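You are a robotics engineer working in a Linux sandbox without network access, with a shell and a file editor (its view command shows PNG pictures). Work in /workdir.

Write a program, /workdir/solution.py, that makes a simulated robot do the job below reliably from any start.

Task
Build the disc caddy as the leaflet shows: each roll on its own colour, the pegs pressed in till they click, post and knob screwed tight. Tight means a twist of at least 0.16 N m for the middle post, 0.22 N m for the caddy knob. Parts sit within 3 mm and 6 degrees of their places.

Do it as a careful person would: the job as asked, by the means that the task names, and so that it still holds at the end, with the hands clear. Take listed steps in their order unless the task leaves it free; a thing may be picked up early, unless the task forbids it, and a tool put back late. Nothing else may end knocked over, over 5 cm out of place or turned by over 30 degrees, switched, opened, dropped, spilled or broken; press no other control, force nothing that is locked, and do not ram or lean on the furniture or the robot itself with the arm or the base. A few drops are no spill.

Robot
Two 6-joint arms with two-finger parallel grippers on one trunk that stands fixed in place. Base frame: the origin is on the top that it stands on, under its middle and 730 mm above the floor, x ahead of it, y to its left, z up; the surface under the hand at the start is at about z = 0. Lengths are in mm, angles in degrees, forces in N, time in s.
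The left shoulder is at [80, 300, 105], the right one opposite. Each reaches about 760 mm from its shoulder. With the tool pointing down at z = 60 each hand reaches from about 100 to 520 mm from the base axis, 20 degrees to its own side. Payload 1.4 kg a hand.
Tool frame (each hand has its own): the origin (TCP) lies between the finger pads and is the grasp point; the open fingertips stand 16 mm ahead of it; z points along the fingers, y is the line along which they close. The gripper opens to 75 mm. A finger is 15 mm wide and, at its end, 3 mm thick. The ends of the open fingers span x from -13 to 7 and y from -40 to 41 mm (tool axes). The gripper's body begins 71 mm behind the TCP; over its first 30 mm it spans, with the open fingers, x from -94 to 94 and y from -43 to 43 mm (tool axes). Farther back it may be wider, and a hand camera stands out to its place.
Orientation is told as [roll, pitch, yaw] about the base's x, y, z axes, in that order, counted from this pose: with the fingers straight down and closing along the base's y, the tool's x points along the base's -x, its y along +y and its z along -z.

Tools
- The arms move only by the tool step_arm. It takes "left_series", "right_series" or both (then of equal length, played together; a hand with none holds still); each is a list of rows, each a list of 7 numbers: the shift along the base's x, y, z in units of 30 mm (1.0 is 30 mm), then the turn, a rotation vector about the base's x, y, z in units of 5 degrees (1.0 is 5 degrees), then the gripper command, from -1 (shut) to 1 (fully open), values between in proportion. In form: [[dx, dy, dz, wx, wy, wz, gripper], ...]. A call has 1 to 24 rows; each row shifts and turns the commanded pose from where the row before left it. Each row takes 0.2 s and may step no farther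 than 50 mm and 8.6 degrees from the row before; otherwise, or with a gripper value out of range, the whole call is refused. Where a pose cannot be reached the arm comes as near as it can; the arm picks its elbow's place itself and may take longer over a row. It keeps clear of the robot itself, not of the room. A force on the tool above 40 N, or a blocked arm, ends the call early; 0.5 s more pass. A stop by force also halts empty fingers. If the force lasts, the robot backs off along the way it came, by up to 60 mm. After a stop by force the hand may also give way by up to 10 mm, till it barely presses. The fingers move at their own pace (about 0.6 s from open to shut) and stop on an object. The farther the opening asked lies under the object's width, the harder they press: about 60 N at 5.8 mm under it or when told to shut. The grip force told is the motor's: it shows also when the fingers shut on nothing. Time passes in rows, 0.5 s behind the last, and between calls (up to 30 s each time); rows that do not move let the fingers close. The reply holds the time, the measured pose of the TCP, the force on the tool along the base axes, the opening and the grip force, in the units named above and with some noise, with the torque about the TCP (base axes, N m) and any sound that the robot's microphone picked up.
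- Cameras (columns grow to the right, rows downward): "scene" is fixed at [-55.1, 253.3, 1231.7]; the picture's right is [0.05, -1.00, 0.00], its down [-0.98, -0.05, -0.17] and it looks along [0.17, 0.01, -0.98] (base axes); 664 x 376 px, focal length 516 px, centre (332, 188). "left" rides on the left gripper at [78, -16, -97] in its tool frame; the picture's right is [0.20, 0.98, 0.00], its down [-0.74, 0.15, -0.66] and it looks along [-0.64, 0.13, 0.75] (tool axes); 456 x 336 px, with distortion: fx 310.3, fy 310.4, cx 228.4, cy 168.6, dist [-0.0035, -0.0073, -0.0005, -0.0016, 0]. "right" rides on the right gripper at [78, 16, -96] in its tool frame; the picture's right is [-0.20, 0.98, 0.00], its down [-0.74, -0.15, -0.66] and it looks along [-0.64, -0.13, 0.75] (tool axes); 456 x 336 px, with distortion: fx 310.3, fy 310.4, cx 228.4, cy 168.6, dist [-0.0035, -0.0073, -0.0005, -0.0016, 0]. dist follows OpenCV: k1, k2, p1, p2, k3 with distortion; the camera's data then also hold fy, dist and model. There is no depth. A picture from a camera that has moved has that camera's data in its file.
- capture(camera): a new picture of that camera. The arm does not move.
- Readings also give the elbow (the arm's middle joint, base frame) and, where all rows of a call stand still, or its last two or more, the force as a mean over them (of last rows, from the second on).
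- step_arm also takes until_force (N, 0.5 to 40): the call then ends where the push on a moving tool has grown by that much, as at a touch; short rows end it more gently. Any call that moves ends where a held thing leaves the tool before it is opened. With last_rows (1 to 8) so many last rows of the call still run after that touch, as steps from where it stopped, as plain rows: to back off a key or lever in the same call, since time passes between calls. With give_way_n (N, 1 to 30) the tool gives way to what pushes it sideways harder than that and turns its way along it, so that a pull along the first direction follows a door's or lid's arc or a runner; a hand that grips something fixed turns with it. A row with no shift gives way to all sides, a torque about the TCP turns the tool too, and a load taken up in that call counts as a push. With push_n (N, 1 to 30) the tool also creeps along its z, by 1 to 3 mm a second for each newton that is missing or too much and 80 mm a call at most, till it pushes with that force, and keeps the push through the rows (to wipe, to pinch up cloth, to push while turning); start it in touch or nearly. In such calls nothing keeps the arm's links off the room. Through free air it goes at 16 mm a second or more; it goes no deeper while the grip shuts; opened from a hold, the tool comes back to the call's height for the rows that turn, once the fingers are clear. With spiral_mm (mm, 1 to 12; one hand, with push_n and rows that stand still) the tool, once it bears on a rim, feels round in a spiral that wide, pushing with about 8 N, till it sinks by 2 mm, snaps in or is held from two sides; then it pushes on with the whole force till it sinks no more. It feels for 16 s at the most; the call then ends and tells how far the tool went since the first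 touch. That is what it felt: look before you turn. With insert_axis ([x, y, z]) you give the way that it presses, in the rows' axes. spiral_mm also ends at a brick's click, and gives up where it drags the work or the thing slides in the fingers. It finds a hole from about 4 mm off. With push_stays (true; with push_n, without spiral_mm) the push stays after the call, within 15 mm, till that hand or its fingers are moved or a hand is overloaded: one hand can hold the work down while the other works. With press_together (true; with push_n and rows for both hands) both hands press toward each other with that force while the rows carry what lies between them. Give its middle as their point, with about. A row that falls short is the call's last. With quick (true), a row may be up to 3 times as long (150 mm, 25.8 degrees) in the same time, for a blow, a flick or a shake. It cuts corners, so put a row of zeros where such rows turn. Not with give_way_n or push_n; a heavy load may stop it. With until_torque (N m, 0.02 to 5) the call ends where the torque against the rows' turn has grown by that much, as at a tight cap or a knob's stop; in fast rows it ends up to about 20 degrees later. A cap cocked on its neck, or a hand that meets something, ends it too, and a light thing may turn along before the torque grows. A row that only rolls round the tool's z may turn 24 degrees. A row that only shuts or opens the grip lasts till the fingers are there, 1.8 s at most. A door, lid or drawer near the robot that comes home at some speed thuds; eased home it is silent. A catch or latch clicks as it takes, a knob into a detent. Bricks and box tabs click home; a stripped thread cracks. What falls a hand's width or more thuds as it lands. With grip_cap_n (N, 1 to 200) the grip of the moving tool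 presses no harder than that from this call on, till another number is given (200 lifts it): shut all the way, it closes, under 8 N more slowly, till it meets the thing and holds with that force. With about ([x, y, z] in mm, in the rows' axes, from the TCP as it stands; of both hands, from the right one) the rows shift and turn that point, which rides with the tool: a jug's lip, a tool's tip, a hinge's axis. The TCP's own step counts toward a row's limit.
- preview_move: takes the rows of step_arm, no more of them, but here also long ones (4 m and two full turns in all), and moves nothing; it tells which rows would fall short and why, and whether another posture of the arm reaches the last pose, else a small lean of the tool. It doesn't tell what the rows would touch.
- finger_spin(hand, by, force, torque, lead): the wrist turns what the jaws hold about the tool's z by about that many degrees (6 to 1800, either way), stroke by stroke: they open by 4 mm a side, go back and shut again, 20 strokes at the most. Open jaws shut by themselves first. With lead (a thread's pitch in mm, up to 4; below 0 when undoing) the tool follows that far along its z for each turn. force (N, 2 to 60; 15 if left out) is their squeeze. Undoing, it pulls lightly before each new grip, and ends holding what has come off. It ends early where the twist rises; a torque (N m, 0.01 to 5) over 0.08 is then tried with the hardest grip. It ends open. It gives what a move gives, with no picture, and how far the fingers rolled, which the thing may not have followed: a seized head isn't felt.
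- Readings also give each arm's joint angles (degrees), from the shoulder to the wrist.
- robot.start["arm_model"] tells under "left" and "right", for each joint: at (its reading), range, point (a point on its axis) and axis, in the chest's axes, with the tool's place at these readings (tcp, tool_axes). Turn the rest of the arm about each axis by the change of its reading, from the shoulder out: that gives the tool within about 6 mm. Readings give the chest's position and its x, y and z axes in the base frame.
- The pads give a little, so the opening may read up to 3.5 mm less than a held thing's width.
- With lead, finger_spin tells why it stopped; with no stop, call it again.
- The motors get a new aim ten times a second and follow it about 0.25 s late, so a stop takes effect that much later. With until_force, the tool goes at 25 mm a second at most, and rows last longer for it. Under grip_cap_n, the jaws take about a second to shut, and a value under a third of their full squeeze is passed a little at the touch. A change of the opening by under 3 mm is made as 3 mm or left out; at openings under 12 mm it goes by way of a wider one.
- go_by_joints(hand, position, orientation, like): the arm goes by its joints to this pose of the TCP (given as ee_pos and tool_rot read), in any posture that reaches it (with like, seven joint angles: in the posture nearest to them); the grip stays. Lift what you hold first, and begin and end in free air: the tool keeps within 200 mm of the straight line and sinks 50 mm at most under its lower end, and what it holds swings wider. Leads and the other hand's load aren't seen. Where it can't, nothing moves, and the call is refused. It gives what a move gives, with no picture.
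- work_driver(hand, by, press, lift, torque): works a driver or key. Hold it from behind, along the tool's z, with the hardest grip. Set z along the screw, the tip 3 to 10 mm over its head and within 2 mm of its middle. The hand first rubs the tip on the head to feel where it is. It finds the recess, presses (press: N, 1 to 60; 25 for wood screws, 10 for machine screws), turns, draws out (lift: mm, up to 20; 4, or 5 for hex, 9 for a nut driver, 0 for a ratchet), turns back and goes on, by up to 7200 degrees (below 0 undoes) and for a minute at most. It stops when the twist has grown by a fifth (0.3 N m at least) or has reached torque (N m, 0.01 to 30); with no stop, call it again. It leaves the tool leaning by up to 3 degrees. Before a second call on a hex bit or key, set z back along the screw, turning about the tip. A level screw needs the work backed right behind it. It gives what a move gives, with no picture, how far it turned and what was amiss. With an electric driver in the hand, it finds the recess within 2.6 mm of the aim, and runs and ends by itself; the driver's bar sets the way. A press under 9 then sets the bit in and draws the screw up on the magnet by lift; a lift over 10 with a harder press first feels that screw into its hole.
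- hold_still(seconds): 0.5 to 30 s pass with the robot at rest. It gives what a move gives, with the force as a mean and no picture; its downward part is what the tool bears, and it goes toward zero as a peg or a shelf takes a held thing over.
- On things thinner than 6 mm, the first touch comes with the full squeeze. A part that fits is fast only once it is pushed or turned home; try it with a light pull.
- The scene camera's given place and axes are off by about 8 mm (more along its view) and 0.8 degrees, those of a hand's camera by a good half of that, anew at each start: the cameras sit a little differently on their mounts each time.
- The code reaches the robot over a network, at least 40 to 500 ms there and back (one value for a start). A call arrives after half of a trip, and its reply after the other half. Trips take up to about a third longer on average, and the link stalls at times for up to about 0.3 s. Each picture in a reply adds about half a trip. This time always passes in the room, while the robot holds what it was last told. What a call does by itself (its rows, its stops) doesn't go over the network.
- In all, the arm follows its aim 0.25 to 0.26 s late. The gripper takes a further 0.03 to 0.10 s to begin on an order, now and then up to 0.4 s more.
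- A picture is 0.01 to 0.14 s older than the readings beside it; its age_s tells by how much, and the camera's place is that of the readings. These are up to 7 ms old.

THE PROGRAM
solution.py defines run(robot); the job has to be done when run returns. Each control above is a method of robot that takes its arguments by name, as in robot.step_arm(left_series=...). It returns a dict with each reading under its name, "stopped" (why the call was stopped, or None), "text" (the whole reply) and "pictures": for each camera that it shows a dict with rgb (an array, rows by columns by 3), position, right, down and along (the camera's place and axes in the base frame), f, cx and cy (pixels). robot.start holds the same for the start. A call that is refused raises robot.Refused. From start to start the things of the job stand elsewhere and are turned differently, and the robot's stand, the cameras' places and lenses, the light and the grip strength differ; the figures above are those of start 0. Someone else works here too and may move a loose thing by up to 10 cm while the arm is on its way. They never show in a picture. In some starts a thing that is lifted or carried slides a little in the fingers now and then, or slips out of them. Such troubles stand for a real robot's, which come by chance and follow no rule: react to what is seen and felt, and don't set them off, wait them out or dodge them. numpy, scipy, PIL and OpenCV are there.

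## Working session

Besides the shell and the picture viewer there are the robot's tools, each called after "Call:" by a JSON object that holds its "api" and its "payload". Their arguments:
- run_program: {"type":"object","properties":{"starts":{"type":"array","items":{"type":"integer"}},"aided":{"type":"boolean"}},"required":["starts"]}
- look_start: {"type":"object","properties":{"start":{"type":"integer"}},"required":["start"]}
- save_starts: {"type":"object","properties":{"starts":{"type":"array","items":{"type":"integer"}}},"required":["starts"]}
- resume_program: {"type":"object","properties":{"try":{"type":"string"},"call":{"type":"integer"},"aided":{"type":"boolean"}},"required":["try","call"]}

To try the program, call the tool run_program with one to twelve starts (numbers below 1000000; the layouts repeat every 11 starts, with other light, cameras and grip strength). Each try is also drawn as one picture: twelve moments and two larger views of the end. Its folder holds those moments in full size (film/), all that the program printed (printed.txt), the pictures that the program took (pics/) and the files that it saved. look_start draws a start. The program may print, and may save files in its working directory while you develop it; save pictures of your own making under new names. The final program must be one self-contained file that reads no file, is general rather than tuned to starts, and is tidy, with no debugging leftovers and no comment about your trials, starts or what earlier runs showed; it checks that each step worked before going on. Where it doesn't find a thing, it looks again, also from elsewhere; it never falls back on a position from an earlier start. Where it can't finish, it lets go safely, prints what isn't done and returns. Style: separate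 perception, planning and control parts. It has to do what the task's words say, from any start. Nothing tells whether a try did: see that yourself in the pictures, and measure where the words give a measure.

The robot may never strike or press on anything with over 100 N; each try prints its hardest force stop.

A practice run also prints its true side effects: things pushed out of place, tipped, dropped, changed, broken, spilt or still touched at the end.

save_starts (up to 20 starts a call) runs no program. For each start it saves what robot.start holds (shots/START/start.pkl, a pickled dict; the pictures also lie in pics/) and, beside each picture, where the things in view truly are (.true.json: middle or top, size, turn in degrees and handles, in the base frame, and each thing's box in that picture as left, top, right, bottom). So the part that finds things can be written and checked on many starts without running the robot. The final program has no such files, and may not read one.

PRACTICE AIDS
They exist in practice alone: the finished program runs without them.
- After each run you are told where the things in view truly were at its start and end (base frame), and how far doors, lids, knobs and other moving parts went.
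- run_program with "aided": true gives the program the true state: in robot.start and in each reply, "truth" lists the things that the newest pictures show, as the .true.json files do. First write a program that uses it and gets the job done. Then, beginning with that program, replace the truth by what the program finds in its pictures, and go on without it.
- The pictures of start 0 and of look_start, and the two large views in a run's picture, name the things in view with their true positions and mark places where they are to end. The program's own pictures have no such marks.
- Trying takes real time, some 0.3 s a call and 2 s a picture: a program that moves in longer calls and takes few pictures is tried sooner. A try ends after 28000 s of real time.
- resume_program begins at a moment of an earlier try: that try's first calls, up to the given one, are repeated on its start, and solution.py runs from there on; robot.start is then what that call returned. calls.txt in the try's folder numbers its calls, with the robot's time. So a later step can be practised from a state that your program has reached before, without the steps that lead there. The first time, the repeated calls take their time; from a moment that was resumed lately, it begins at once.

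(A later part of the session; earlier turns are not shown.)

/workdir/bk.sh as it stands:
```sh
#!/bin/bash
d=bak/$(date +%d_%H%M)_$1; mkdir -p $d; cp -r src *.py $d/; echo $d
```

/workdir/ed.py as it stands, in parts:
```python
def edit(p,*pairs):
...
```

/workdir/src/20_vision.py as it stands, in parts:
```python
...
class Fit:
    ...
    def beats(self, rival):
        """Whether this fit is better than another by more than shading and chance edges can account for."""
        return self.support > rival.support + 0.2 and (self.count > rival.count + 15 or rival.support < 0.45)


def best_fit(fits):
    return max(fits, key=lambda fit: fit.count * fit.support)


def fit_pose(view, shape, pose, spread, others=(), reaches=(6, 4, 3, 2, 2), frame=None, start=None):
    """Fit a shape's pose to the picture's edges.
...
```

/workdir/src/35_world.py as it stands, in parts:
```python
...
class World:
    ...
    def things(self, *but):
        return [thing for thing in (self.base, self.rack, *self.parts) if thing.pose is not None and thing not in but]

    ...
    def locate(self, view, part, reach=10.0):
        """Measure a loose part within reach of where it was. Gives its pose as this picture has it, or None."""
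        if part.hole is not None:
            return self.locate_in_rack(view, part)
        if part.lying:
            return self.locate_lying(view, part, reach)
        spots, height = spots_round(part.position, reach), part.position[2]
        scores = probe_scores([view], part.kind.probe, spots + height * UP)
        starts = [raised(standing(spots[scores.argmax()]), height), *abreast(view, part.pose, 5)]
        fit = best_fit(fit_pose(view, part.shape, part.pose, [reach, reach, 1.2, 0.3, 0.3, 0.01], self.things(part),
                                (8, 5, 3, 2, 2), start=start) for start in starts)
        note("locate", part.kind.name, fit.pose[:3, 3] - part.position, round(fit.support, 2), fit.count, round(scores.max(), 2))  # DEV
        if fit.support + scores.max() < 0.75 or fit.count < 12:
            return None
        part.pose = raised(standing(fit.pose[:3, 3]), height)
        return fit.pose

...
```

```bash
cd /workdir && cat src/70_skills*
```

```text
# ======================================================================================
# Control: what one arm can do
# ======================================================================================

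GUARD = 22.0
NEIGHBOURHOOD = 135.0
SEARCH_PATTERN = [(0, 0), (0, 0), (-1.5, 0), (1.5, 0), (0, 1.4), (0, -1.4), (-3, 0), (3, 0), (0, 0)]
TURNING_SQUEEZE, SNUG, WRIST_FRICTION = 15.0, 0.15, 0.12
PEG_ON_RIM = 11.5


class Worker:
    """An arm with its camera and what it holds: the part, and that part's pose in the tool's axes."""

    def __init__(self, arm, other, world):
        self.arm, self.other, self.world = arm, other, world
        self.part = self.held = self.gripped = self.slack = self.aim = None
        self.seat, self.yaw, self.awkward = np.eye(4), 0.0, False

    def planner(self, *but):
        load = np.zeros((0, 3)) if self.part is None else load_points(self.part.shape, self.held)
        return Planner(self.arm, self.other, self.world, load, but)

    # ---- Moving and looking about

    @property
    def carried(self):
        return Thing(self.part.shape, self.arm.tool @ self.held)

    def go(self, goal):
        if goal is None:
            raise Trouble("a pose is out of reach")
        self.aim = goal
        self.arm.travel(self.planner().route(self.arm.tool, goal))
        self.aim = None

    def sink_to(self, goal, **options):
        """Go down the vertical through a pose."""
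        self.aim = goal
        self.arm.follow(self.planner().upright_path(goal, self.arm.tool[2, 3], goal[2, 3]), 20, 1, **options)
        if self.arm.hindered or self.arm.tool[2, 3] > goal[2, 3] + 25:
            raise Trouble("something is in the way down")
        self.aim = None

    def rise(self):
        self.go(self.planner().gate(self.arm.tool))

    def park(self):
        self.go(self.planner().parking_pose())

    def views_from(self, poses):
        views = []
        for pose in poses:
            try:
                self.arm.travel(self.planner().route(self.arm.tool, pose))
            except Trouble:
                continue
            views.append(self.arm.look().without([] if self.part is None else [self.carried]))
        if views and not self.arm.calibrated:
            self.arm.cast = colour_cast(views)
        return self.arm.revise(views)

    def scan(self, count, spots=None):
        """Pictures of some spots, or of all the table round this arm."""
        self.rise()
        if self.part is None:
            self.arm.set_jaws(0)
        return self.views_from(self.planner().survey_poses(self.arm.lens, count, spots))

    def calibrate(self, centre):
        """Learn the arm's errors and its camera's cast by looking at the base from all round. Gives the views."""
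        arm, world = self.arm, self.world
        self.rise()
        arm.set_jaws(FULL_OPENING)
        views = self.views_from(self.planner().calibration_poses(centre, 8))
        sightings = [(view.angles, world.sight_base(view)) for view in views]
        sightings = [sighting for sighting in sightings if sighting[1] is not None]
        if len(sightings) < 4:
            raise Trouble("the base cannot be seen well enough")
        arm.model, base, misfits = arm.model.calibrated(sightings)
        note("calibrated", arm.side, len(sightings), arm.model.errors, base[:3, 3], misfits)  # DEV
        if world.base.pose is None:
            world.set_base(base)
        else:
            arm.model = arm.model.shifted_to(base, world.base.pose)
        arm.calibrated = True
        return arm.revise(views)

    # ---- Taking and letting go

    def sight(self, part, reach):
        """A loose part's pose as the camera has it now."""
        seen = self.world.locate(self.arm.look(), part, reach)
        if seen is None:
            self.world.lose(part)
            raise Trouble(f"the {part.kind.name} is not where it was")
        return seen

    def pick(self, part, grip):
        """Grip a loose part, and lift it a little."""
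        def grasp_at(pose):
            return holding(grip, pose_of(pose[:3, 3], part.pose[:3, :3]), yaw)

        arm, kind, planner = self.arm, part.kind, self.planner(part)
        _, yaw = planner.taking(part, grip)
        opening = kind.grip_width + ROOM_TO_TAKE
        self.go(planner.viewing_pose(arm.masked(arm.lens, opening), part, yaw))
        arm.set_jaws(opening, grip_cap_n=kind.squeeze)
        over_pads = kind.radius if part.lying else kind.height - kind.grip_height
        self.go(planner.reachable(raised(grasp_at(self.sight(part, 16)), over_pads + 18)))
        self.sink_to(grasp_at(self.sight(part, 8)), until_force=GUARD)
        for _ in range(3):
            seen = self.sight(part, 5)
            grasp = grasp_at(seen)
            miss = length(carry(grasp, PAD) - carry(arm.tool, PAD))
            note("grasp miss", miss, difference(grasp, arm.tool)[3:])  # DEV
            arm.settle(grasp, PAD, 0.9, 3)
            if miss < 3:
                break
        held = inverse(arm.tool) @ seen
        arm.set_jaws(0)
        note("opening", arm.opening, arm.read("finger_force"), "held", held[:3, 3])  # DEV
        if abs(arm.opening - kind.grip_width + 1) > 4:
            part.last_seen = part.position
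            self.world.take_up(part)
            raise Trouble(f"the fingers did not get the {kind.name}")
        self.part, self.awkward = part, False
        self.held = self.gripped = squared(held)
        self.world.take_up(part)
        if arm.glide(raised(arm.tool, 15), 12):
            raise Trouble(f"the {kind.name} did not come up")

    def release(self):
        """Open the fingers on a part that stands at its seat."""
        part, self.part = self.part, None
        part.pose = self.seat @ pose_of(max(self.gap, 0) * UP)
        self.relax()
        self.arm.set_jaws(part.kind.grip_width + ROOM_TO_LET_GO)

    def relax(self):
        if self.slack is not None:
            self.arm.ease(self.slack)
        self.slack = None

    def back_off(self):
        """After trouble: stop pushing, give up a part that is no longer in the fingers, and rise."""
        arm = self.arm
        if self.aim is not None:
            self.world.setbacks.append(self.aim)
        self.relax()
        if self.part is None:
            if arm.jaw == -1 and arm.opening > 5:
                arm.set_jaws(arm.opening + 12)
        elif arm.holds_something():
            self.held = self.gripped = self.world.search_held(arm.look(), arm.tool, self.part, self.gripped)
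        else:
            self.part.last_seen, self.part = carry(arm.tool, self.held[:3, 3]), None
        self.rise()

    # ---- Bringing a part to its seat

    @property
    def gap(self):
        """How far the foot of the held part is above the seat."""
        return (inverse(self.seat) @ self.arm.tool @ self.held)[2, 3]

    def over_seat(self, gap):
        return holding(self.held, self.seat @ pose_of(gap * UP), self.yaw)

    def require_grip(self, good, complaint):
        if not good:
            self.awkward = True
            raise Trouble(f"the {self.part.kind.name} {complaint}")

    def check_load(self, view):
        """Measure the held part, starting from how it was gripped or had last clearly slid."""
        held = self.world.locate_held(view, self.arm.tool, self.part, self.gripped)
        if held is None:
            raise Trouble(f"the {self.part.kind.name} is not seen in the fingers")
        self.held = held
        if length(difference(held, self.gripped)[:3]) > 3:
            self.gripped = held

    def align(self):
        """Measure the held part and the base in one picture."""
        view = self.arm.look()
        self.check_load(view)
        base = self.world.locate_base(view, self.carried)
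        if base is None:
            self.world.base_in_doubt = True
            raise Trouble("the base is not where it was")
        self.seat = base @ pose_of(self.part.seat)

    def bring(self, yaw=None):
        """Carry the held part to just above where it meets the caddy."""
        kind, planner = self.part.kind, self.planner()
        self.seat = self.world.base.pose @ pose_of(self.part.seat)
        merit, self.yaw = planner.giving(kind, self.held, self.seat[:3, 3]) if yaw is None else (1, yaw)
        note("bring", kind.name, round(merit), "twist", round(self.yaw - self.arm.model.bearing(self.seat[:3, 3])))  # DEV
        self.require_grip(merit > -1.5, "cannot be brought to its place in this grip")
        self.go(planner.lookout(self.arm.lens, self.over_seat(kind.entry + 7)))
        self.align()
        self.sink_to(self.over_seat(kind.entry + 7))
        self.hover()

    def hover(self, shift=(0, 0)):
        """Line the held part up just above where it meets the caddy, shifted ahead and to the left."""
        for _ in range(3):
            self.align()
            self.seat = shifted(self.seat, rot_z(self.yaw) @ (*shift, 0))
            goal, foot = self.over_seat(self.part.kind.entry + 4.5), self.held[:3, 3]
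            miss = length((carry(goal, foot) - carry(self.arm.tool, foot))[:2])
            self.arm.settle(goal, foot)
            note("aligned", round(miss, 1), (inverse(self.seat) @ self.arm.tool @ self.held)[:3, 3])  # DEV
            if miss < 4:
                break

    def lower(self, gaps):
        """Go down through heights above the seat, until something holds the part up."""
        self.slack = self.arm.strain
        for gap in gaps:
            stopped = self.arm.glide(self.over_seat(gap), 8, rest=1)
            note("down", gap, (inverse(self.seat) @ self.arm.tool @ self.held)[:3, 3], self.arm.read("ft_force"))  # DEV
            if stopped:
                raise Trouble(f"stopped on the way down: {stopped}")
            if self.gap > max(gap, 0) + 5.5:
                break

    def tries(self):
        """Yield with the held part over its seat; if asked for more, lift it off the rim and hover beside that."""
        for attempt, shift in enumerate(SEARCH_PATTERN):
            if attempt:
                note("rim", (inverse(self.seat) @ self.arm.tool @ self.held)[:3, 3])  # DEV
                self.relax()
                self.arm.glide(self.over_seat(self.gap + 5))
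                self.hover(shift)
            yield
        raise Trouble(f"the {self.part.kind.name} does not go down")

    def seek(self, gaps, goal):
        """Lower the held part until its gap is under goal."""
        for _ in self.tries():
            self.lower(gaps)
            if self.gap < goal:
                return

    def put_down(self, spot):
        """Stand the held part on the table."""
        part, planner = self.part, self.planner()
        self.seat = pose_of(spot)
        _, self.yaw = planner.giving(part.kind, self.held, spot)
        self.go(planner.reachable(self.over_seat(50)))
        self.check_load(self.arm.look())
        self.sink_to(self.over_seat(12))
        self.arm.settle(self.over_seat(10), self.held[:3, 3], 1.5, 3)
        self.lower([3, -6])
        self.release()
        part.pose = standing(spot)
        self.sight(part, 8)

    def lay_down(self, goal):
        """Lower the held part, however it hangs, toward a pose of the tool till it meets the table, and let go."""
        arm, planner = self.arm, self.planner()
        self.go(planner.gate(goal))
        arm.follow(planner.upright_path(goal, arm.tool[2, 3], goal[2, 3]), 20, 1, until_force=GUARD / 2)
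        arm.set_jaws(arm.opening + ROOM_TO_TAKE)
        self.part.last_seen, self.part = self.carried.position, None

    def confirm(self, part, gap, below, above):
        """Look whether a part that has been let go stands where it should. Gives its pose and its gap."""
        found = self.world.locate_seated(self.arm.look(), part, gap)
        if found is None or length(found[1][:2]) > 2.5 or length(found[1][3:5]) > 4 or not below < found[1][2] < above:
            raise Trouble(f"the {part.kind.name} does not sit right")
        return found[0], found[1][2]

    def set_in(self):
        """Put the held part into its pocket or over the rod."""
        part, entry = self.part, self.part.kind.entry
        self.bring()
        self.seek([entry - 6, *np.arange(entry - 16, 5, -12), 2, -2.5], 3)
        self.release()
        self.confirm(part, 0, -6, 8)
        self.world.set_mounted(part)

    def press(self, forces):
        self.arm.ease(self.slack)
        self.arm.press(self.held[:3, 3], forces)
        note("pressed", (inverse(self.seat) @ self.arm.tool @ self.held)[:3, 3], self.arm.clicked or None)  # DEV

    def enter_socket(self):
        """Find the socket's hole: there a light push takes the peg well below the rim.

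        A hard push on the rim would swing the peg out of the fingers, so in doubt it gets only a moderate one."""
        rim = PEG_ON_RIM
        for _ in self.tries():
            self.lower([3])
            rim = min(max(rim, self.gap), PEG_ON_RIM + 3)
            if self.gap < rim - 1:
                self.press((9, 14))
                depth = rim - self.gap
                if not self.arm.clicked and 5 < depth < 6:
                    self.press((19, 24))
                if self.arm.clicked or depth >= 6:
                    return

    def grip_anew(self):
        """Take a fresh hold of a peg that stands in its socket, as it may have slid up between the pads."""
        self.relax()
        self.arm.set_jaws(PEG.grip_width + ROOM_TO_LET_GO)
        self.arm.settle(self.over_seat(4), PAD, 1.0, 3)
        self.slack = self.arm.strain
        self.arm.set_jaws(0)

    def press_in(self):
        """Press the held peg into its socket till it clicks."""
        arm, part = self.arm, self.part
        self.bring()
        arm.clicked = False
        self.enter_socket()
        for attempt in range(3):
            if arm.clicked or length((self.carried.position - self.seat[:3, 3])[:2]) > 6:
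                break
            if attempt:
                self.grip_anew()
            self.press(range(19, 45, 5))
        if not arm.clicked:
            raise Trouble("the peg did not click")
        self.release()
        self.world.set_mounted(part)

    # ---- Screwing

    def turn_to(self, yaw, centre, pace=40.0, **options):
        """Turn the hand about the vertical through centre. Gives the reason for an early end, or None."""
        arm, bearing = self.arm, self.arm.model.bearing(centre)
        twist = (yaw_of(arm.tool) - bearing + 180) % 360 - 180
        return arm.follow(turning_path(arm.model, arm.tool, centre, yaw - bearing - twist), pace, **options)

    def start_thread(self):
        """Set the held part on its thread and give it a first turn."""
        part, kind = self.part, self.part.kind
        foot = carry(self.world.base.pose, part.seat + (kind.entry + 4) * UP)
        first, last = self.planner().widest_stroke(kind, self.held, foot)
        note("first stroke", first, last)  # DEV
        self.require_grip(abs(self.arm.opening - kind.grip_width) < 5, "hangs by its thin end")
        self.require_grip(first - last > 40, "cannot be turned in this grip")
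        self.bring(min(first - 5, (first + last) / 2 + 60))
        self.seek([kind.entry - 5, kind.catch - 5], kind.catch + 4)
        self.turn_to(max(last, self.yaw - 120), self.seat[:3, 3], 15, until_torque=SNUG)
        note("started", (inverse(self.seat) @ self.arm.tool @ self.held)[:3, 3], self.arm.read("ft_force"))  # DEV
        self.release()
        part.threaded = True

    def tighten(self, kind, centre, first, last):
        """Turn on in small steps, reading the twist at rest. Gives whether it has passed the tight one for sure."""
        twists = []
        for yaw in np.arange(first - 3, max(last, first - 75), -2.5):
            self.turn_to(yaw, centre, 6, rest=2)
            twists.append(self.arm.read("wrist_torque")[2] - WRIST_FRICTION)
            if twists[-1] > kind.tight + 0.08:
                break
        note("twists", np.array(twists) + WRIST_FRICTION)  # DEV
        return max(twists) > kind.tight + 0.03

    def screw_tight(self, part):
        """Turn a part that has caught its thread down to its seat, stroke by stroke, and tighten it."""
        arm, kind = self.arm, part.kind
        grip, first, last = self.planner(part).best_strokes(kind, part.position)
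        opening, gap = kind.grip_width + ROOM_TO_TAKE, part.position[2] - part.seat[2]
        note("strokes", first, last, grip[:3, 2])  # DEV
        arm.set_jaws(opening)
        self.go(self.planner().reachable(raised(holding(grip, pose_of(part.position), first), 25)))
        foot, gap = self.confirm(part, gap, -3, kind.catch + 5)
        self.sink_to(holding(grip, pose_of(foot[:3, 3]), first), until_force=GUARD)
        snug = False
        for stroke in range(int((kind.catch + 4) / THREAD_LEAD * 360 / (first - last)) + 4):
            if snug or stroke % 3 == 0:
                foot, gap = self.confirm(part, gap, -4, kind.catch + 5)
            centre = foot[:3, 3]
            arm.settle(holding(grip, pose_of(centre), first), PAD, 1.0, 3)
            arm.set_jaws(0, grip_cap_n=200 if snug else TURNING_SQUEEZE)
            tight = snug and self.tighten(kind, centre, first, last)
            stopped = not snug and self.turn_to(last, centre, until_torque=SNUG)
            note("stroke", stroke, snug, bool(stopped), round(yaw_of(arm.tool) - first), arm.read("wrist_torque"), arm.read("ft_force"), arm.opening)  # DEV
            arm.set_jaws(opening)
            if tight and gap < 4:
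                return self.world.set_mounted(part)
            snug = bool(stopped)
            self.turn_to(first, centre)
        raise Trouble(f"the {kind.name} does not get tight")
```

```bash
cd /workdir && cat src/80_job* src/60_control*; cat mk.sh final.sh sm.sh
```

```text
# ======================================================================================
# The job
# ======================================================================================

ATTEMPTS = 8


class Job:
    """The leaflet's steps. The arm nearer to the base builds; the other hands it what it cannot reach."""

    def __init__(self, robot):
        self.robot = robot
        self.world = World(View(robot.start["pictures"]["scene"]))
        left, right = Arm(robot, "left"), Arm(robot, "right")
        self.builder, self.helper = Worker(left, right, self.world), Worker(right, left, self.world)

    def build(self):
        self.persist(self.survey)
        for step in self.world.steps:
            while parts := [part for part in step if not part.mounted]:
                part = self.choose(parts)
                note("=====", part.kind.name)  # DEV
                self.persist(self.mount, part)
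                checkpoint(self, str(sum(part.mounted for part in self.world.parts)))  # DEV

    def choose(self, parts):
        """Of the parts of one step, one that can be taken straight to its seat, those hemmed in by the room first.

        Any peg may go into any socket."""
        known = [part for part in parts if part.pose is not None]
        known.sort(key=lambda part: self.world.room.clearance(part.position[None]))
        for part, place in itertools.product(known, parts):
            if part.kind is place.kind and len(parts) > 1:
                seat = carry(self.world.base.pose, place.seat)
                if self.builder.planner(part).best_grip(part, seat) is not None:
                    part.seat, place.seat = place.seat, part.seat
                    return part
        return parts[0]

    @contextlib.contextmanager
    def tolerating_trouble(self):
        try:
            yield
        except (Trouble, self.robot.Refused) as trouble:
            print(f"Trouble: {trouble}")
            note("TROUBLE", trouble)  # DEV

    def persist(self, step, *arguments):
        """Do a step; after trouble, back off and try again."""
        for attempt in range(ATTEMPTS):
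            with self.tolerating_trouble():
                for worker in (self.helper, self.builder) if attempt else ():
                    worker.back_off()
                return step(*arguments)
        raise Trouble("giving up after too many attempts at one step")

    def survey(self):
        """Find the base, calibrate the nearer arm on it, and find the parts."""
        for _ in range(2):
            self.helper.park()
            views = self.builder.scan(10)
            base, score = max((search_base([view]) for view in views), key=lambda found: found[1])
            note("base", base[:3, 3], score)  # DEV
            reach = [length(base[:3, 3] - worker.arm.model.foot) for worker in (self.builder, self.helper)]
            if score > FOUND and reach[0] < reach[1] + 30:
                close_views = self.builder.calibrate(base[:3, 3])
                return self.world.take_in(self.builder.arm.revise(views) + close_views[::3])
            self.builder, self.helper = self.helper, self.builder
        raise Trouble("the base is not found")

    def call_helper(self):
        self.builder.park()
        if not self.helper.arm.calibrated:
            self.helper.calibrate(self.world.base.position)

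    def find(self, part):
        """Look for a part round where it was last seen, then all over the table with each arm."""
        world, views = self.world, []
        if part.last_seen is not None:
            views = self.builder.scan(3, spots_round(part.last_seen, NEIGHBOURHOOD, 30))
            if world.search_again(views, part, SURE, part.last_seen):
                return
        views += self.builder.scan(10)
        if (world.search_again(views, part, SURE) or part.kind is not PEG and world.search_fallen(views, part)
                or world.search_again(views, part, FOUND)):
            return
        self.call_helper()
        views = self.helper.scan(8)
        self.helper.park()
        if not world.search_again(views, part, FOUND):
            raise Trouble(f"the {part.kind.name} is not found")

    def find_base(self):
        views = self.builder.scan(3, spots_round(self.world.base.position, NEIGHBOURHOOD, 30))
        if not self.world.search_base_again(views):
            raise Trouble("the base is not found")

    def relay(self, part, seat):
        """Stand a part where the builder can take it to its seat."""
        kind, builder = part.kind, self.builder.planner(part)
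        for worker in (self.builder, self.helper):
            if worker is self.helper:
                self.call_helper()
            planner = worker.planner(part)
            for spot in planner.free_spots(part, builder.model.foot)[:25]:
                grip = planner.best_grip(part, spot)
                if grip is not None and builder.best_grip(replace(part, pose=pose_of(spot)), seat) is not None:
                    worker.pick(part, grip)
                    worker.put_down(spot)
                    return worker.park() if worker is self.helper else None
        self.world.room.allow_closer()
        raise Trouble(f"the {kind.name} is out of reach")

    def make_room(self, part):
        """If a fallen part cannot be stood up from where it lies, lay it in a better place."""
        planner = self.builder.planner(part)
        spots = planner.free_spots(part, planner.model.foot)[:25]
        plan = all(planner.best_grip(part, spot) is None for spot in spots) and planner.turning_round(part, spots)
        if plan:
            grip, pose, tool = plan
            self.builder.pick(part, grip)
            self.builder.lay_down(tool)
            part.pose = pose

    def set_aside(self, worker):
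        """Stand the part in a hand on the table."""
        planner, part = worker.planner(), worker.part
        spots = (spot for spot in planner.free_spots(part, self.builder.arm.model.foot)
                 if planner.giving(part.kind, worker.held, spot)[0] > 0)
        spot = next(spots, None)
        if spot is None:
            raise Trouble(f"there is no room to put the {part.kind.name} down")
        worker.put_down(spot)

    def fetch(self, part):
        """Get a part into the builder's hand."""
        seat = carry(self.world.base.pose, part.seat)
        if part.pose is None:
            self.find(part)
        if part.lying:
            self.make_room(part)
        grip = None if part.lying else self.builder.planner(part).best_grip(part, seat)
        if grip is None:
            self.relay(part, seat)
            grip = self.builder.planner(part).best_grip(part, seat)
        if grip is None:
            raise Trouble(f"the {part.kind.name} cannot be taken")
        self.builder.pick(part, grip)

    def mount(self, part):
        builder = self.builder
        if self.helper.part is not None:
            self.set_aside(self.helper)
            self.helper.park()
        if self.world.base_in_doubt:
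            self.find_base()
        if builder.part is not None and builder.awkward:
            self.set_aside(builder)
        if builder.part is None and not part.threaded:
            self.fetch(part)
        if part.kind is PEG:
            builder.press_in()
        elif not part.kind.tight:
            builder.set_in()
        else:
            if not part.threaded:
                builder.start_thread()
            builder.screw_tight(part)

    def clear_hand(self, worker):
        """Put down what a hand still holds, upright if that can be done, and take the hand away."""
        with self.tolerating_trouble():
            worker.back_off()
            if worker.part is not None:
                self.set_aside(worker)
        if worker.part is not None:
            for spot in worker.planner().free_spots(worker.part, worker.arm.model.foot)[:ATTEMPTS]:
                with self.tolerating_trouble():
                    worker.lay_down(tool_pose(spot + 20 * UP, worker.arm.model.bearing(spot)))
                    break
        with self.tolerating_trouble():
            worker.park()


def run(robot):
    job = Job(robot)
    job = resumed(robot, job)  # DEV
    try:
        with job.tolerating_trouble():
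            job.build()
    finally:
        for worker in (job.builder, job.helper):
            job.clear_hand(worker)
    left = [part.kind.name for step in job.world.steps for part in step if not part.mounted]
    print("Not done: " + ", ".join(left) if left else "The caddy is built.")
# ======================================================================================
# Control
# ======================================================================================

ROW_UNITS = np.array([30, 30, 30, 5, 5, 5])


def jaw_value(opening):
    return float(np.clip(2 * opening / FULL_OPENING - 1, -1, 1))


class Trouble(Exception):
    """A step did not go as planned."""


class Arm:
    """One arm, moved in terms of where its tool truly is."""

    FRICTION_BAND = np.array([0.22, 0.33, 0.28, 0.28, 0.24, 0.3])
    STIFFNESS = np.radians([80, 80, 80, 10, 10, 10])

    def __init__(self, robot, side):
        self.robot, self.side, self.reading = robot, side, robot.start
        self.chain = Chain(side)
        first = View(robot.start["pictures"][side])
        self.model = ArmModel(self.chain, find_mount(first, inverse(self.read_pose) @ first.pose, self.opening))
        self.lens = self.masked(first, 0.0)
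        self.calibrated = self.clicked = False
        self.cast = np.zeros(3)
        self.jaw = 1.0
        self.lead = np.zeros(6)
        self.command = self.read_pose

    def read(self, name):
        return np.array(self.reading[f"{self.side}_{name}"], float)

    @property
    def read_pose(self):
        rotation = Rotation.from_euler("xyz", self.read("tool_rot"), degrees=True).as_matrix()
        return pose_of(self.read("ee_pos"), rotation @ TOOL_DOWN)

    @property
    def angles(self):
        return self.chain.inverse(self.read_pose)

    @property
    def tool(self):
        return self.model.tool(self.angles)

    @property
    def opening(self):
        return float(self.read("opening"))

    @property
    def hindered(self):
        """Whether the last call was cut short, or a link touched something."""
        return bool(self.reading["stopped"]) or "leant on" in self.reading["text"]

    @property
    def strain(self):
        """How far the commanded pose lies beyond the measured one."""
        return difference(self.command, self.read_pose)

    def masked(self, view, opening):
        view = view.seen_from(self.model.mount)
        view.hide(corners.reshape(8, 3) for corners in hand_sections(opening, HAND_BOXES[:1]))
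        return view

    def look(self):
        view = self.masked(View(self.robot.capture(camera=self.side)["pictures"][self.side]), self.opening)
        view.angles, view.cast = self.angles, self.cast
        view.pose = self.model.camera(view.angles)
        return view

    def revise(self, views):
        """Bring earlier views up to date with the model."""
        for view in views:
            view.pose, view.cast = self.model.camera(view.angles), self.cast
        return views

    def allows(self, tools, opening):
        """Whether the robot's guard against meeting itself lets the tool have these poses."""
        via = shifted(tools[0], polar(120, self.model.bearing(tools[0][:3, 3])))
        angles = [self.model.angles(tool) for tool in tools]
        if any(q is None for q in angles):
            return False
        poses = [self.command, via, *map(self.chain.forward, angles)]
        rows = [[*(difference(after, before) / ROW_UNITS).tolist(), jaw_value(opening)]
                for before, after in zip(poses, poses[1:])]
        text = self.robot.preview_move(**{f"{self.side}_series": rows})["text"]
        short = re.search(r"fall short: row ([\d, ]+)", text)
        return short is None or short[1].strip() == "1" or "would meet" not in text

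    def send(self, steps, **options):
        """Play steps (shift in mm, turn in degrees). Gives the reason for an early end, or None."""
        for first in range(0, len(steps), 24):
            batch = np.array(steps[first:first + 24], float)
            rows = [[*row, self.jaw] for row in (batch / ROW_UNITS).tolist()]
            self.reading = self.robot.step_arm(**{f"{self.side}_series": rows}, **options)
            self.clicked |= any(sound in str(self.reading.get("heard")) for sound in ("snap", "click"))
            rebased = self.reading["stopped"] or "out of reach" in self.reading["text"]
            self.command = self.read_pose if rebased else functools.reduce(nudged, batch, self.command)
            if self.reading["stopped"]:
                break
        return self.reading["stopped"]

    def follow(self, path, pace=40.0, rest=0, **options):
        """Go through joint readings at up to pace mm a row, each joint's aim leading by its friction band."""
        if any(q is None for q in path):
            raise Trouble("a pose is out of reach")
        path = np.array([self.angles, *path])
        aims, lead = [path[0] + self.lead], self.lead
        for before, after in zip(path, path[1:]):
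            lead = np.clip(lead + 0.7 * (after - before), -self.FRICTION_BAND, self.FRICTION_BAND)
            aims.append(after + lead)
        poses = [self.chain.forward(q) for q in aims]
        steps = [difference(after, before) for before, after in zip(poses, poses[1:])]
        run = np.cumsum([0] + [max(length(step[:3]) / pace, length(step[3:]) / min(pace / 2, 8)) + 1e-6
                               for step in steps])
        for count in itertools.count(1):
            speeds = np.minimum(1, np.minimum(np.arange(1, count + 1) / 2, np.arange(count, 0, -1) / 2.5))
            if speeds.sum() >= run[-1]:
                break
        stops = np.r_[0, np.cumsum(speeds)] * run[-1] / speeds.sum()
        poses = [self.chain.forward(q) for q in np.array([np.interp(stops, run, q) for q in np.array(aims).T]).T]
        steps = [difference(after, before) for before, after in zip(poses, poses[1:])]
        stopped = self.send(steps + [np.zeros(6)] * rest, **options)
        self.lead = np.clip(aims[-1] - self.angles, -self.FRICTION_BAND, self.FRICTION_BAND)
        return stopped

    def glide(self, goal, pace=25.0, **options):
        """Go straight to a pose."""
        return self.follow(straight_path(self.model, self.tool, goal), pace, **options)

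    def settle(self, goal, point=(0, 0, 0), tolerance=0.6, tries=8):
        """Correct the pose until a point of the tool is within tolerance across. Gives what is left."""
        slack = self.strain
        for attempt in range(tries + 1):
            miss = carry(goal, point) - carry(self.tool, point)
            turned = length(difference(goal, self.tool)[3:])
            note('  settle', miss, round(turned, 2))  # DEV
            if attempt == tries or length(miss[:2]) < tolerance and abs(miss[2]) < tolerance + 0.7 and turned < 0.8:
                return length(miss[:2])
            if self.glide(goal) or attempt > 0 and self.read("ft_force")[2] > 16 and miss[2] < -3:
                if not self.reading["stopped"]:
                    self.ease(slack)
                raise Trouble("the hand is held back")

    def press(self, point, forces):
        """Push straight down at a point of the tool, harder and harder, until a click is heard or the tool gives way.

        Each joint's aim leads by as much as it yields under that force, so the tool keeps its place and its lean."""
        q = self.angles
        start, points, axes = self.chain.frames(q)
        yields = (np.cross(carry(start, point) - points, -UP / 1000) * axes).sum(1) / self.STIFFNESS
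        aims = [self.chain.forward(q + force * yields) for force in (0, *forces)]
        for before, after in zip(aims, aims[1:]):
            stopped = self.send([difference(after, before) / 2] * 2 + [np.zeros(6)])
            moved = difference(self.read_pose, start)
            note("press", moved, self.read("ft_force"), self.clicked)  # DEV
            if self.clicked or stopped or length(moved[:2]) > 4 or moved[2] < -6.5:
                break

    def ease(self, slack):
        """Take back a push: go back to the strain that the arm had in free air."""
        step = slack - self.strain
        count = int(max(length(step[:3]) / 10, length(step[3:]) / 4)) + 1
        self.send([step / count] * count)

    def travel(self, legs):
        if legs is None:
            raise Trouble("no clear way to a pose")
        for leg in filter(None, legs):
            if leg[-1] is not None and abs(leg[-1] - self.angles).max() < 0.7:
                continue
            stopped = self.follow(leg, rest=1)
            if stopped or length(difference(self.model.tool(leg[-1]), self.tool)[:3]) > 25:
                raise Trouble(f"stopped on the way: {stopped or 'out of reach'}")

    def holds_something(self):
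        """Shut the jaws, and tell whether anything is between them."""
        self.jaw = -1.0
        for _ in range(3):
            if not self.send([np.zeros(6)] * 8):
                break
        return self.opening > 4

    def set_jaws(self, opening, **options):
        self.jaw = jaw_value(opening)
        self.send([np.zeros(6)], **options)


#!/bin/bash
# usage: mk.sh [RUN CK CALL] [extra.py] -> solution.py with the development log
cd /workdir; cat src/*.py $4 devlog.py > solution.py
if [ -n "$1" ]; then echo "RESUME = ('$1', '$2', $3)" >> solution.py; else echo "RESUME = None" >> solution.py; fi
python -m py_compile solution.py
#!/bin/bash
# builds the tidy solution.py (no development log)
cd /workdir; cat src/*.py | grep -v '# DEV$' > solution.py
python - <<'P'
import ast,re
s=open('/workdir/solution.py').read(); t=ast.parse(s)
names=set()
for n in ast.walk(t):
    if isinstance(n,(ast.FunctionDef,ast.ClassDef)): names.add(n.name)
    elif isinstance(n,ast.Name) and isinstance(n.ctx,ast.Store): names.add(n.id)
    elif isinstance(n,ast.Attribute) and isinstance(n.ctx,ast.Store): names.add(n.attr)
    elif isinstance(n,ast.arg): names.add(n.arg)
    elif isinstance(n,ast.alias): names.add((n.asname or n.name).split('.')[0])
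print('used once:',sorted(n for n in names if len(re.findall(r'\b'+n+r'\b',s))<2))
print('lines',s.count('\n'),'longest',max(map(len,s.split('\n'))),'over 120:',sum(len(l)>120 for l in s.split('\n')), 'dev words:',re.findall(r'\bnote\(|checkpoint|resumed|DEV',s))
P
#!/bin/bash
# sm.sh RUNPREFIX : one line per try
for d in runs/$1_start*; do f=$d/notes.txt; echo "${d#runs/} snaps $(grep -c -E "! step_arm.*(snap|click)" $f) rims $(grep -c ' rim ' $f) cal $(grep -c calibrated $f) picks $(grep -c '] opening' $f) tw $(grep twists $f | sed 's/.* \([0-9.]*\) *\]$/\1/' | tr '\n' ' ') z $(grep 'seated post' $f | tail -1 | sed 's/.*post \[//' | awk '{print $3}') $(grep 'seated knob' $f | tail -1 | sed 's/.*knob \[//' | awk '{print $3}') $(grep -E '  ! ' $f | grep -c -E 'leant|crack|thud') $(grep -E 'TROUBLE' $f | cut -c1-60| tr '\n' ' ')"; done
```

```bash
cd /workdir && cat ed.py && python - <<'P'
from ed import edit
edit('20',("""        return self.support > rival.support + 0.2 and (self.count > rival.count + 15 or rival.support < 0.45)
""","""        gain = self.support - rival.support
        return gain > 0.1 and self.count > rival.count + 17 or gain > 0.2 and rival.support < 0.45
"""))
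edit('35',("""        fit = best_fit(fit_pose(view, part.shape, part.pose, [reach, reach, 1.2, 0.3, 0.3, 0.01], self.things(part),
                                (8, 5, 3, 2, 2), start=start) for start in starts)
""","""        fit = best_fit(fit_pose(view, part.shape, part.pose, [reach, reach, rise, 0.3, 0.3, 0.01], self.things(part),
                                reaches, start=start)
                       for rise, reaches in ((1.2, (8, 5, 3, 2, 2)), (2.5, (18, 12, 8, 5, 3, 2, 2))) for start in starts)
"""))
P
ls -t t9*.py t8*.py | head -5; cat t91.py
```

```text
def edit(p,*pairs):
    p='/workdir/src/'+p if not p.startswith('/') else p
    import glob; p=glob.glob(p+'*')[0]
    s=open(p).read()
    for a,b in pairs:
        assert s.count(a)==1,(p,a,s.count(a))
        s=s.replace(a,b)
    open(p,'w').write(s)
t91.py
t90.py
t88.py
t89.py
t86.py
exec(open('dev.py').read())
import re
SH={k.name:k.shape for k in [POST,PEG,LID,COLLAR,KNOB,*ROLLS.values()]}
runs=sorted(glob.glob('runs/04[4-8]_*')+glob.glob('runs/059_*')+glob.glob('runs/06[0-2]_*'))
pat=re.compile(r'\[(\d+) p(\d+) t\d+\] locate (.*?) \[(.*?)\] ([\d.]+) (\d+) ([\d.]+)')
tot=0
for r in runs:
    L=open(r+'/notes.txt').read().split('\n')
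    low=[]
    for i,l in enumerate(L):
        m=pat.match(l)
        if m:
            tot+=1
            if 0.2<float(m[5])<0.7: low.append((int(m[2]),m[3],float(m[5]),int(m[6]),float(m[7]),'TROUBLE' in L[i+1]))
    if not low: continue
    try: start,LOG,V=load_views(r[5:])
    except Exception as e: print(r,e); continue
    for k,name,s,c,sc,tr in low:
        f=[e for e in LOG if e['kind']=='fit' and e['pic']==k and e['name']==name]
        if not f or k not in V: continue
        p=f[0]['prior']; v=V[k]; out=[]
        for starts,re_,sp in (([p],(8,5,3,2,2),1.2),([p],(18,12,8,5,3,2,2),1.2),([p],(18,12,8,5,3,2,2),2.5),([raised(p,z) for z in (-4,4,8)],(8,5,3,2,2),1.2),(abreast(v,p,5),(18,12,8,5,3,2,2),2.5)):
            g=best_fit(fit_pose(v,SH[name],p,[6,6,sp,.3,.3,.01],(),re_,start=s_) for s_ in starts)
            out.append('%.2f z%+.0f'%(g.support,g.pose[2,3]))
        print(r[5:],k,name,s,c,sc,'T' if tr else '-','|',*out,sep='  ')
print(tot)
```

```bash
cd /workdir && python - <<'P'
from ed import edit
edit('35',("""        fit = best_fit(fit_pose(view, part.shape, part.pose, [reach, reach, rise, 0.3, 0.3, 0.01], self.things(part),
                                reaches, start=start)
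                       for rise, reaches in ((1.2, (8, 5, 3, 2, 2)), (2.5, (18, 12, 8, 5, 3, 2, 2))) for start in starts)
""","""        fit, wide = (best_fit(fit_pose(view, part.shape, part.pose, [reach, reach, rise, 0.3, 0.3, 0.01],
                                       self.things(part), reaches, start=start) for start in starts)
                     for rise, reaches in ((1.2, (8, 5, 3, 2, 2)), (2.5, (18, 12, 8, 5, 3, 2, 2))))
        if wide.beats(fit):
            fit = wide
"""))
P
./mk.sh && ./bk.sh w13a && timeout 550 python3 fake.py 0 2>&1 | tail -5
```

```text
bak/29_1601_w13a
0 t 910 calls 444 pv 74 cpu 42 {'joint': (1.6, 'pink roll', 90), 'hand': (7.9, 'collar', 390), 'load': (8.1, 'peg', 236)}
```

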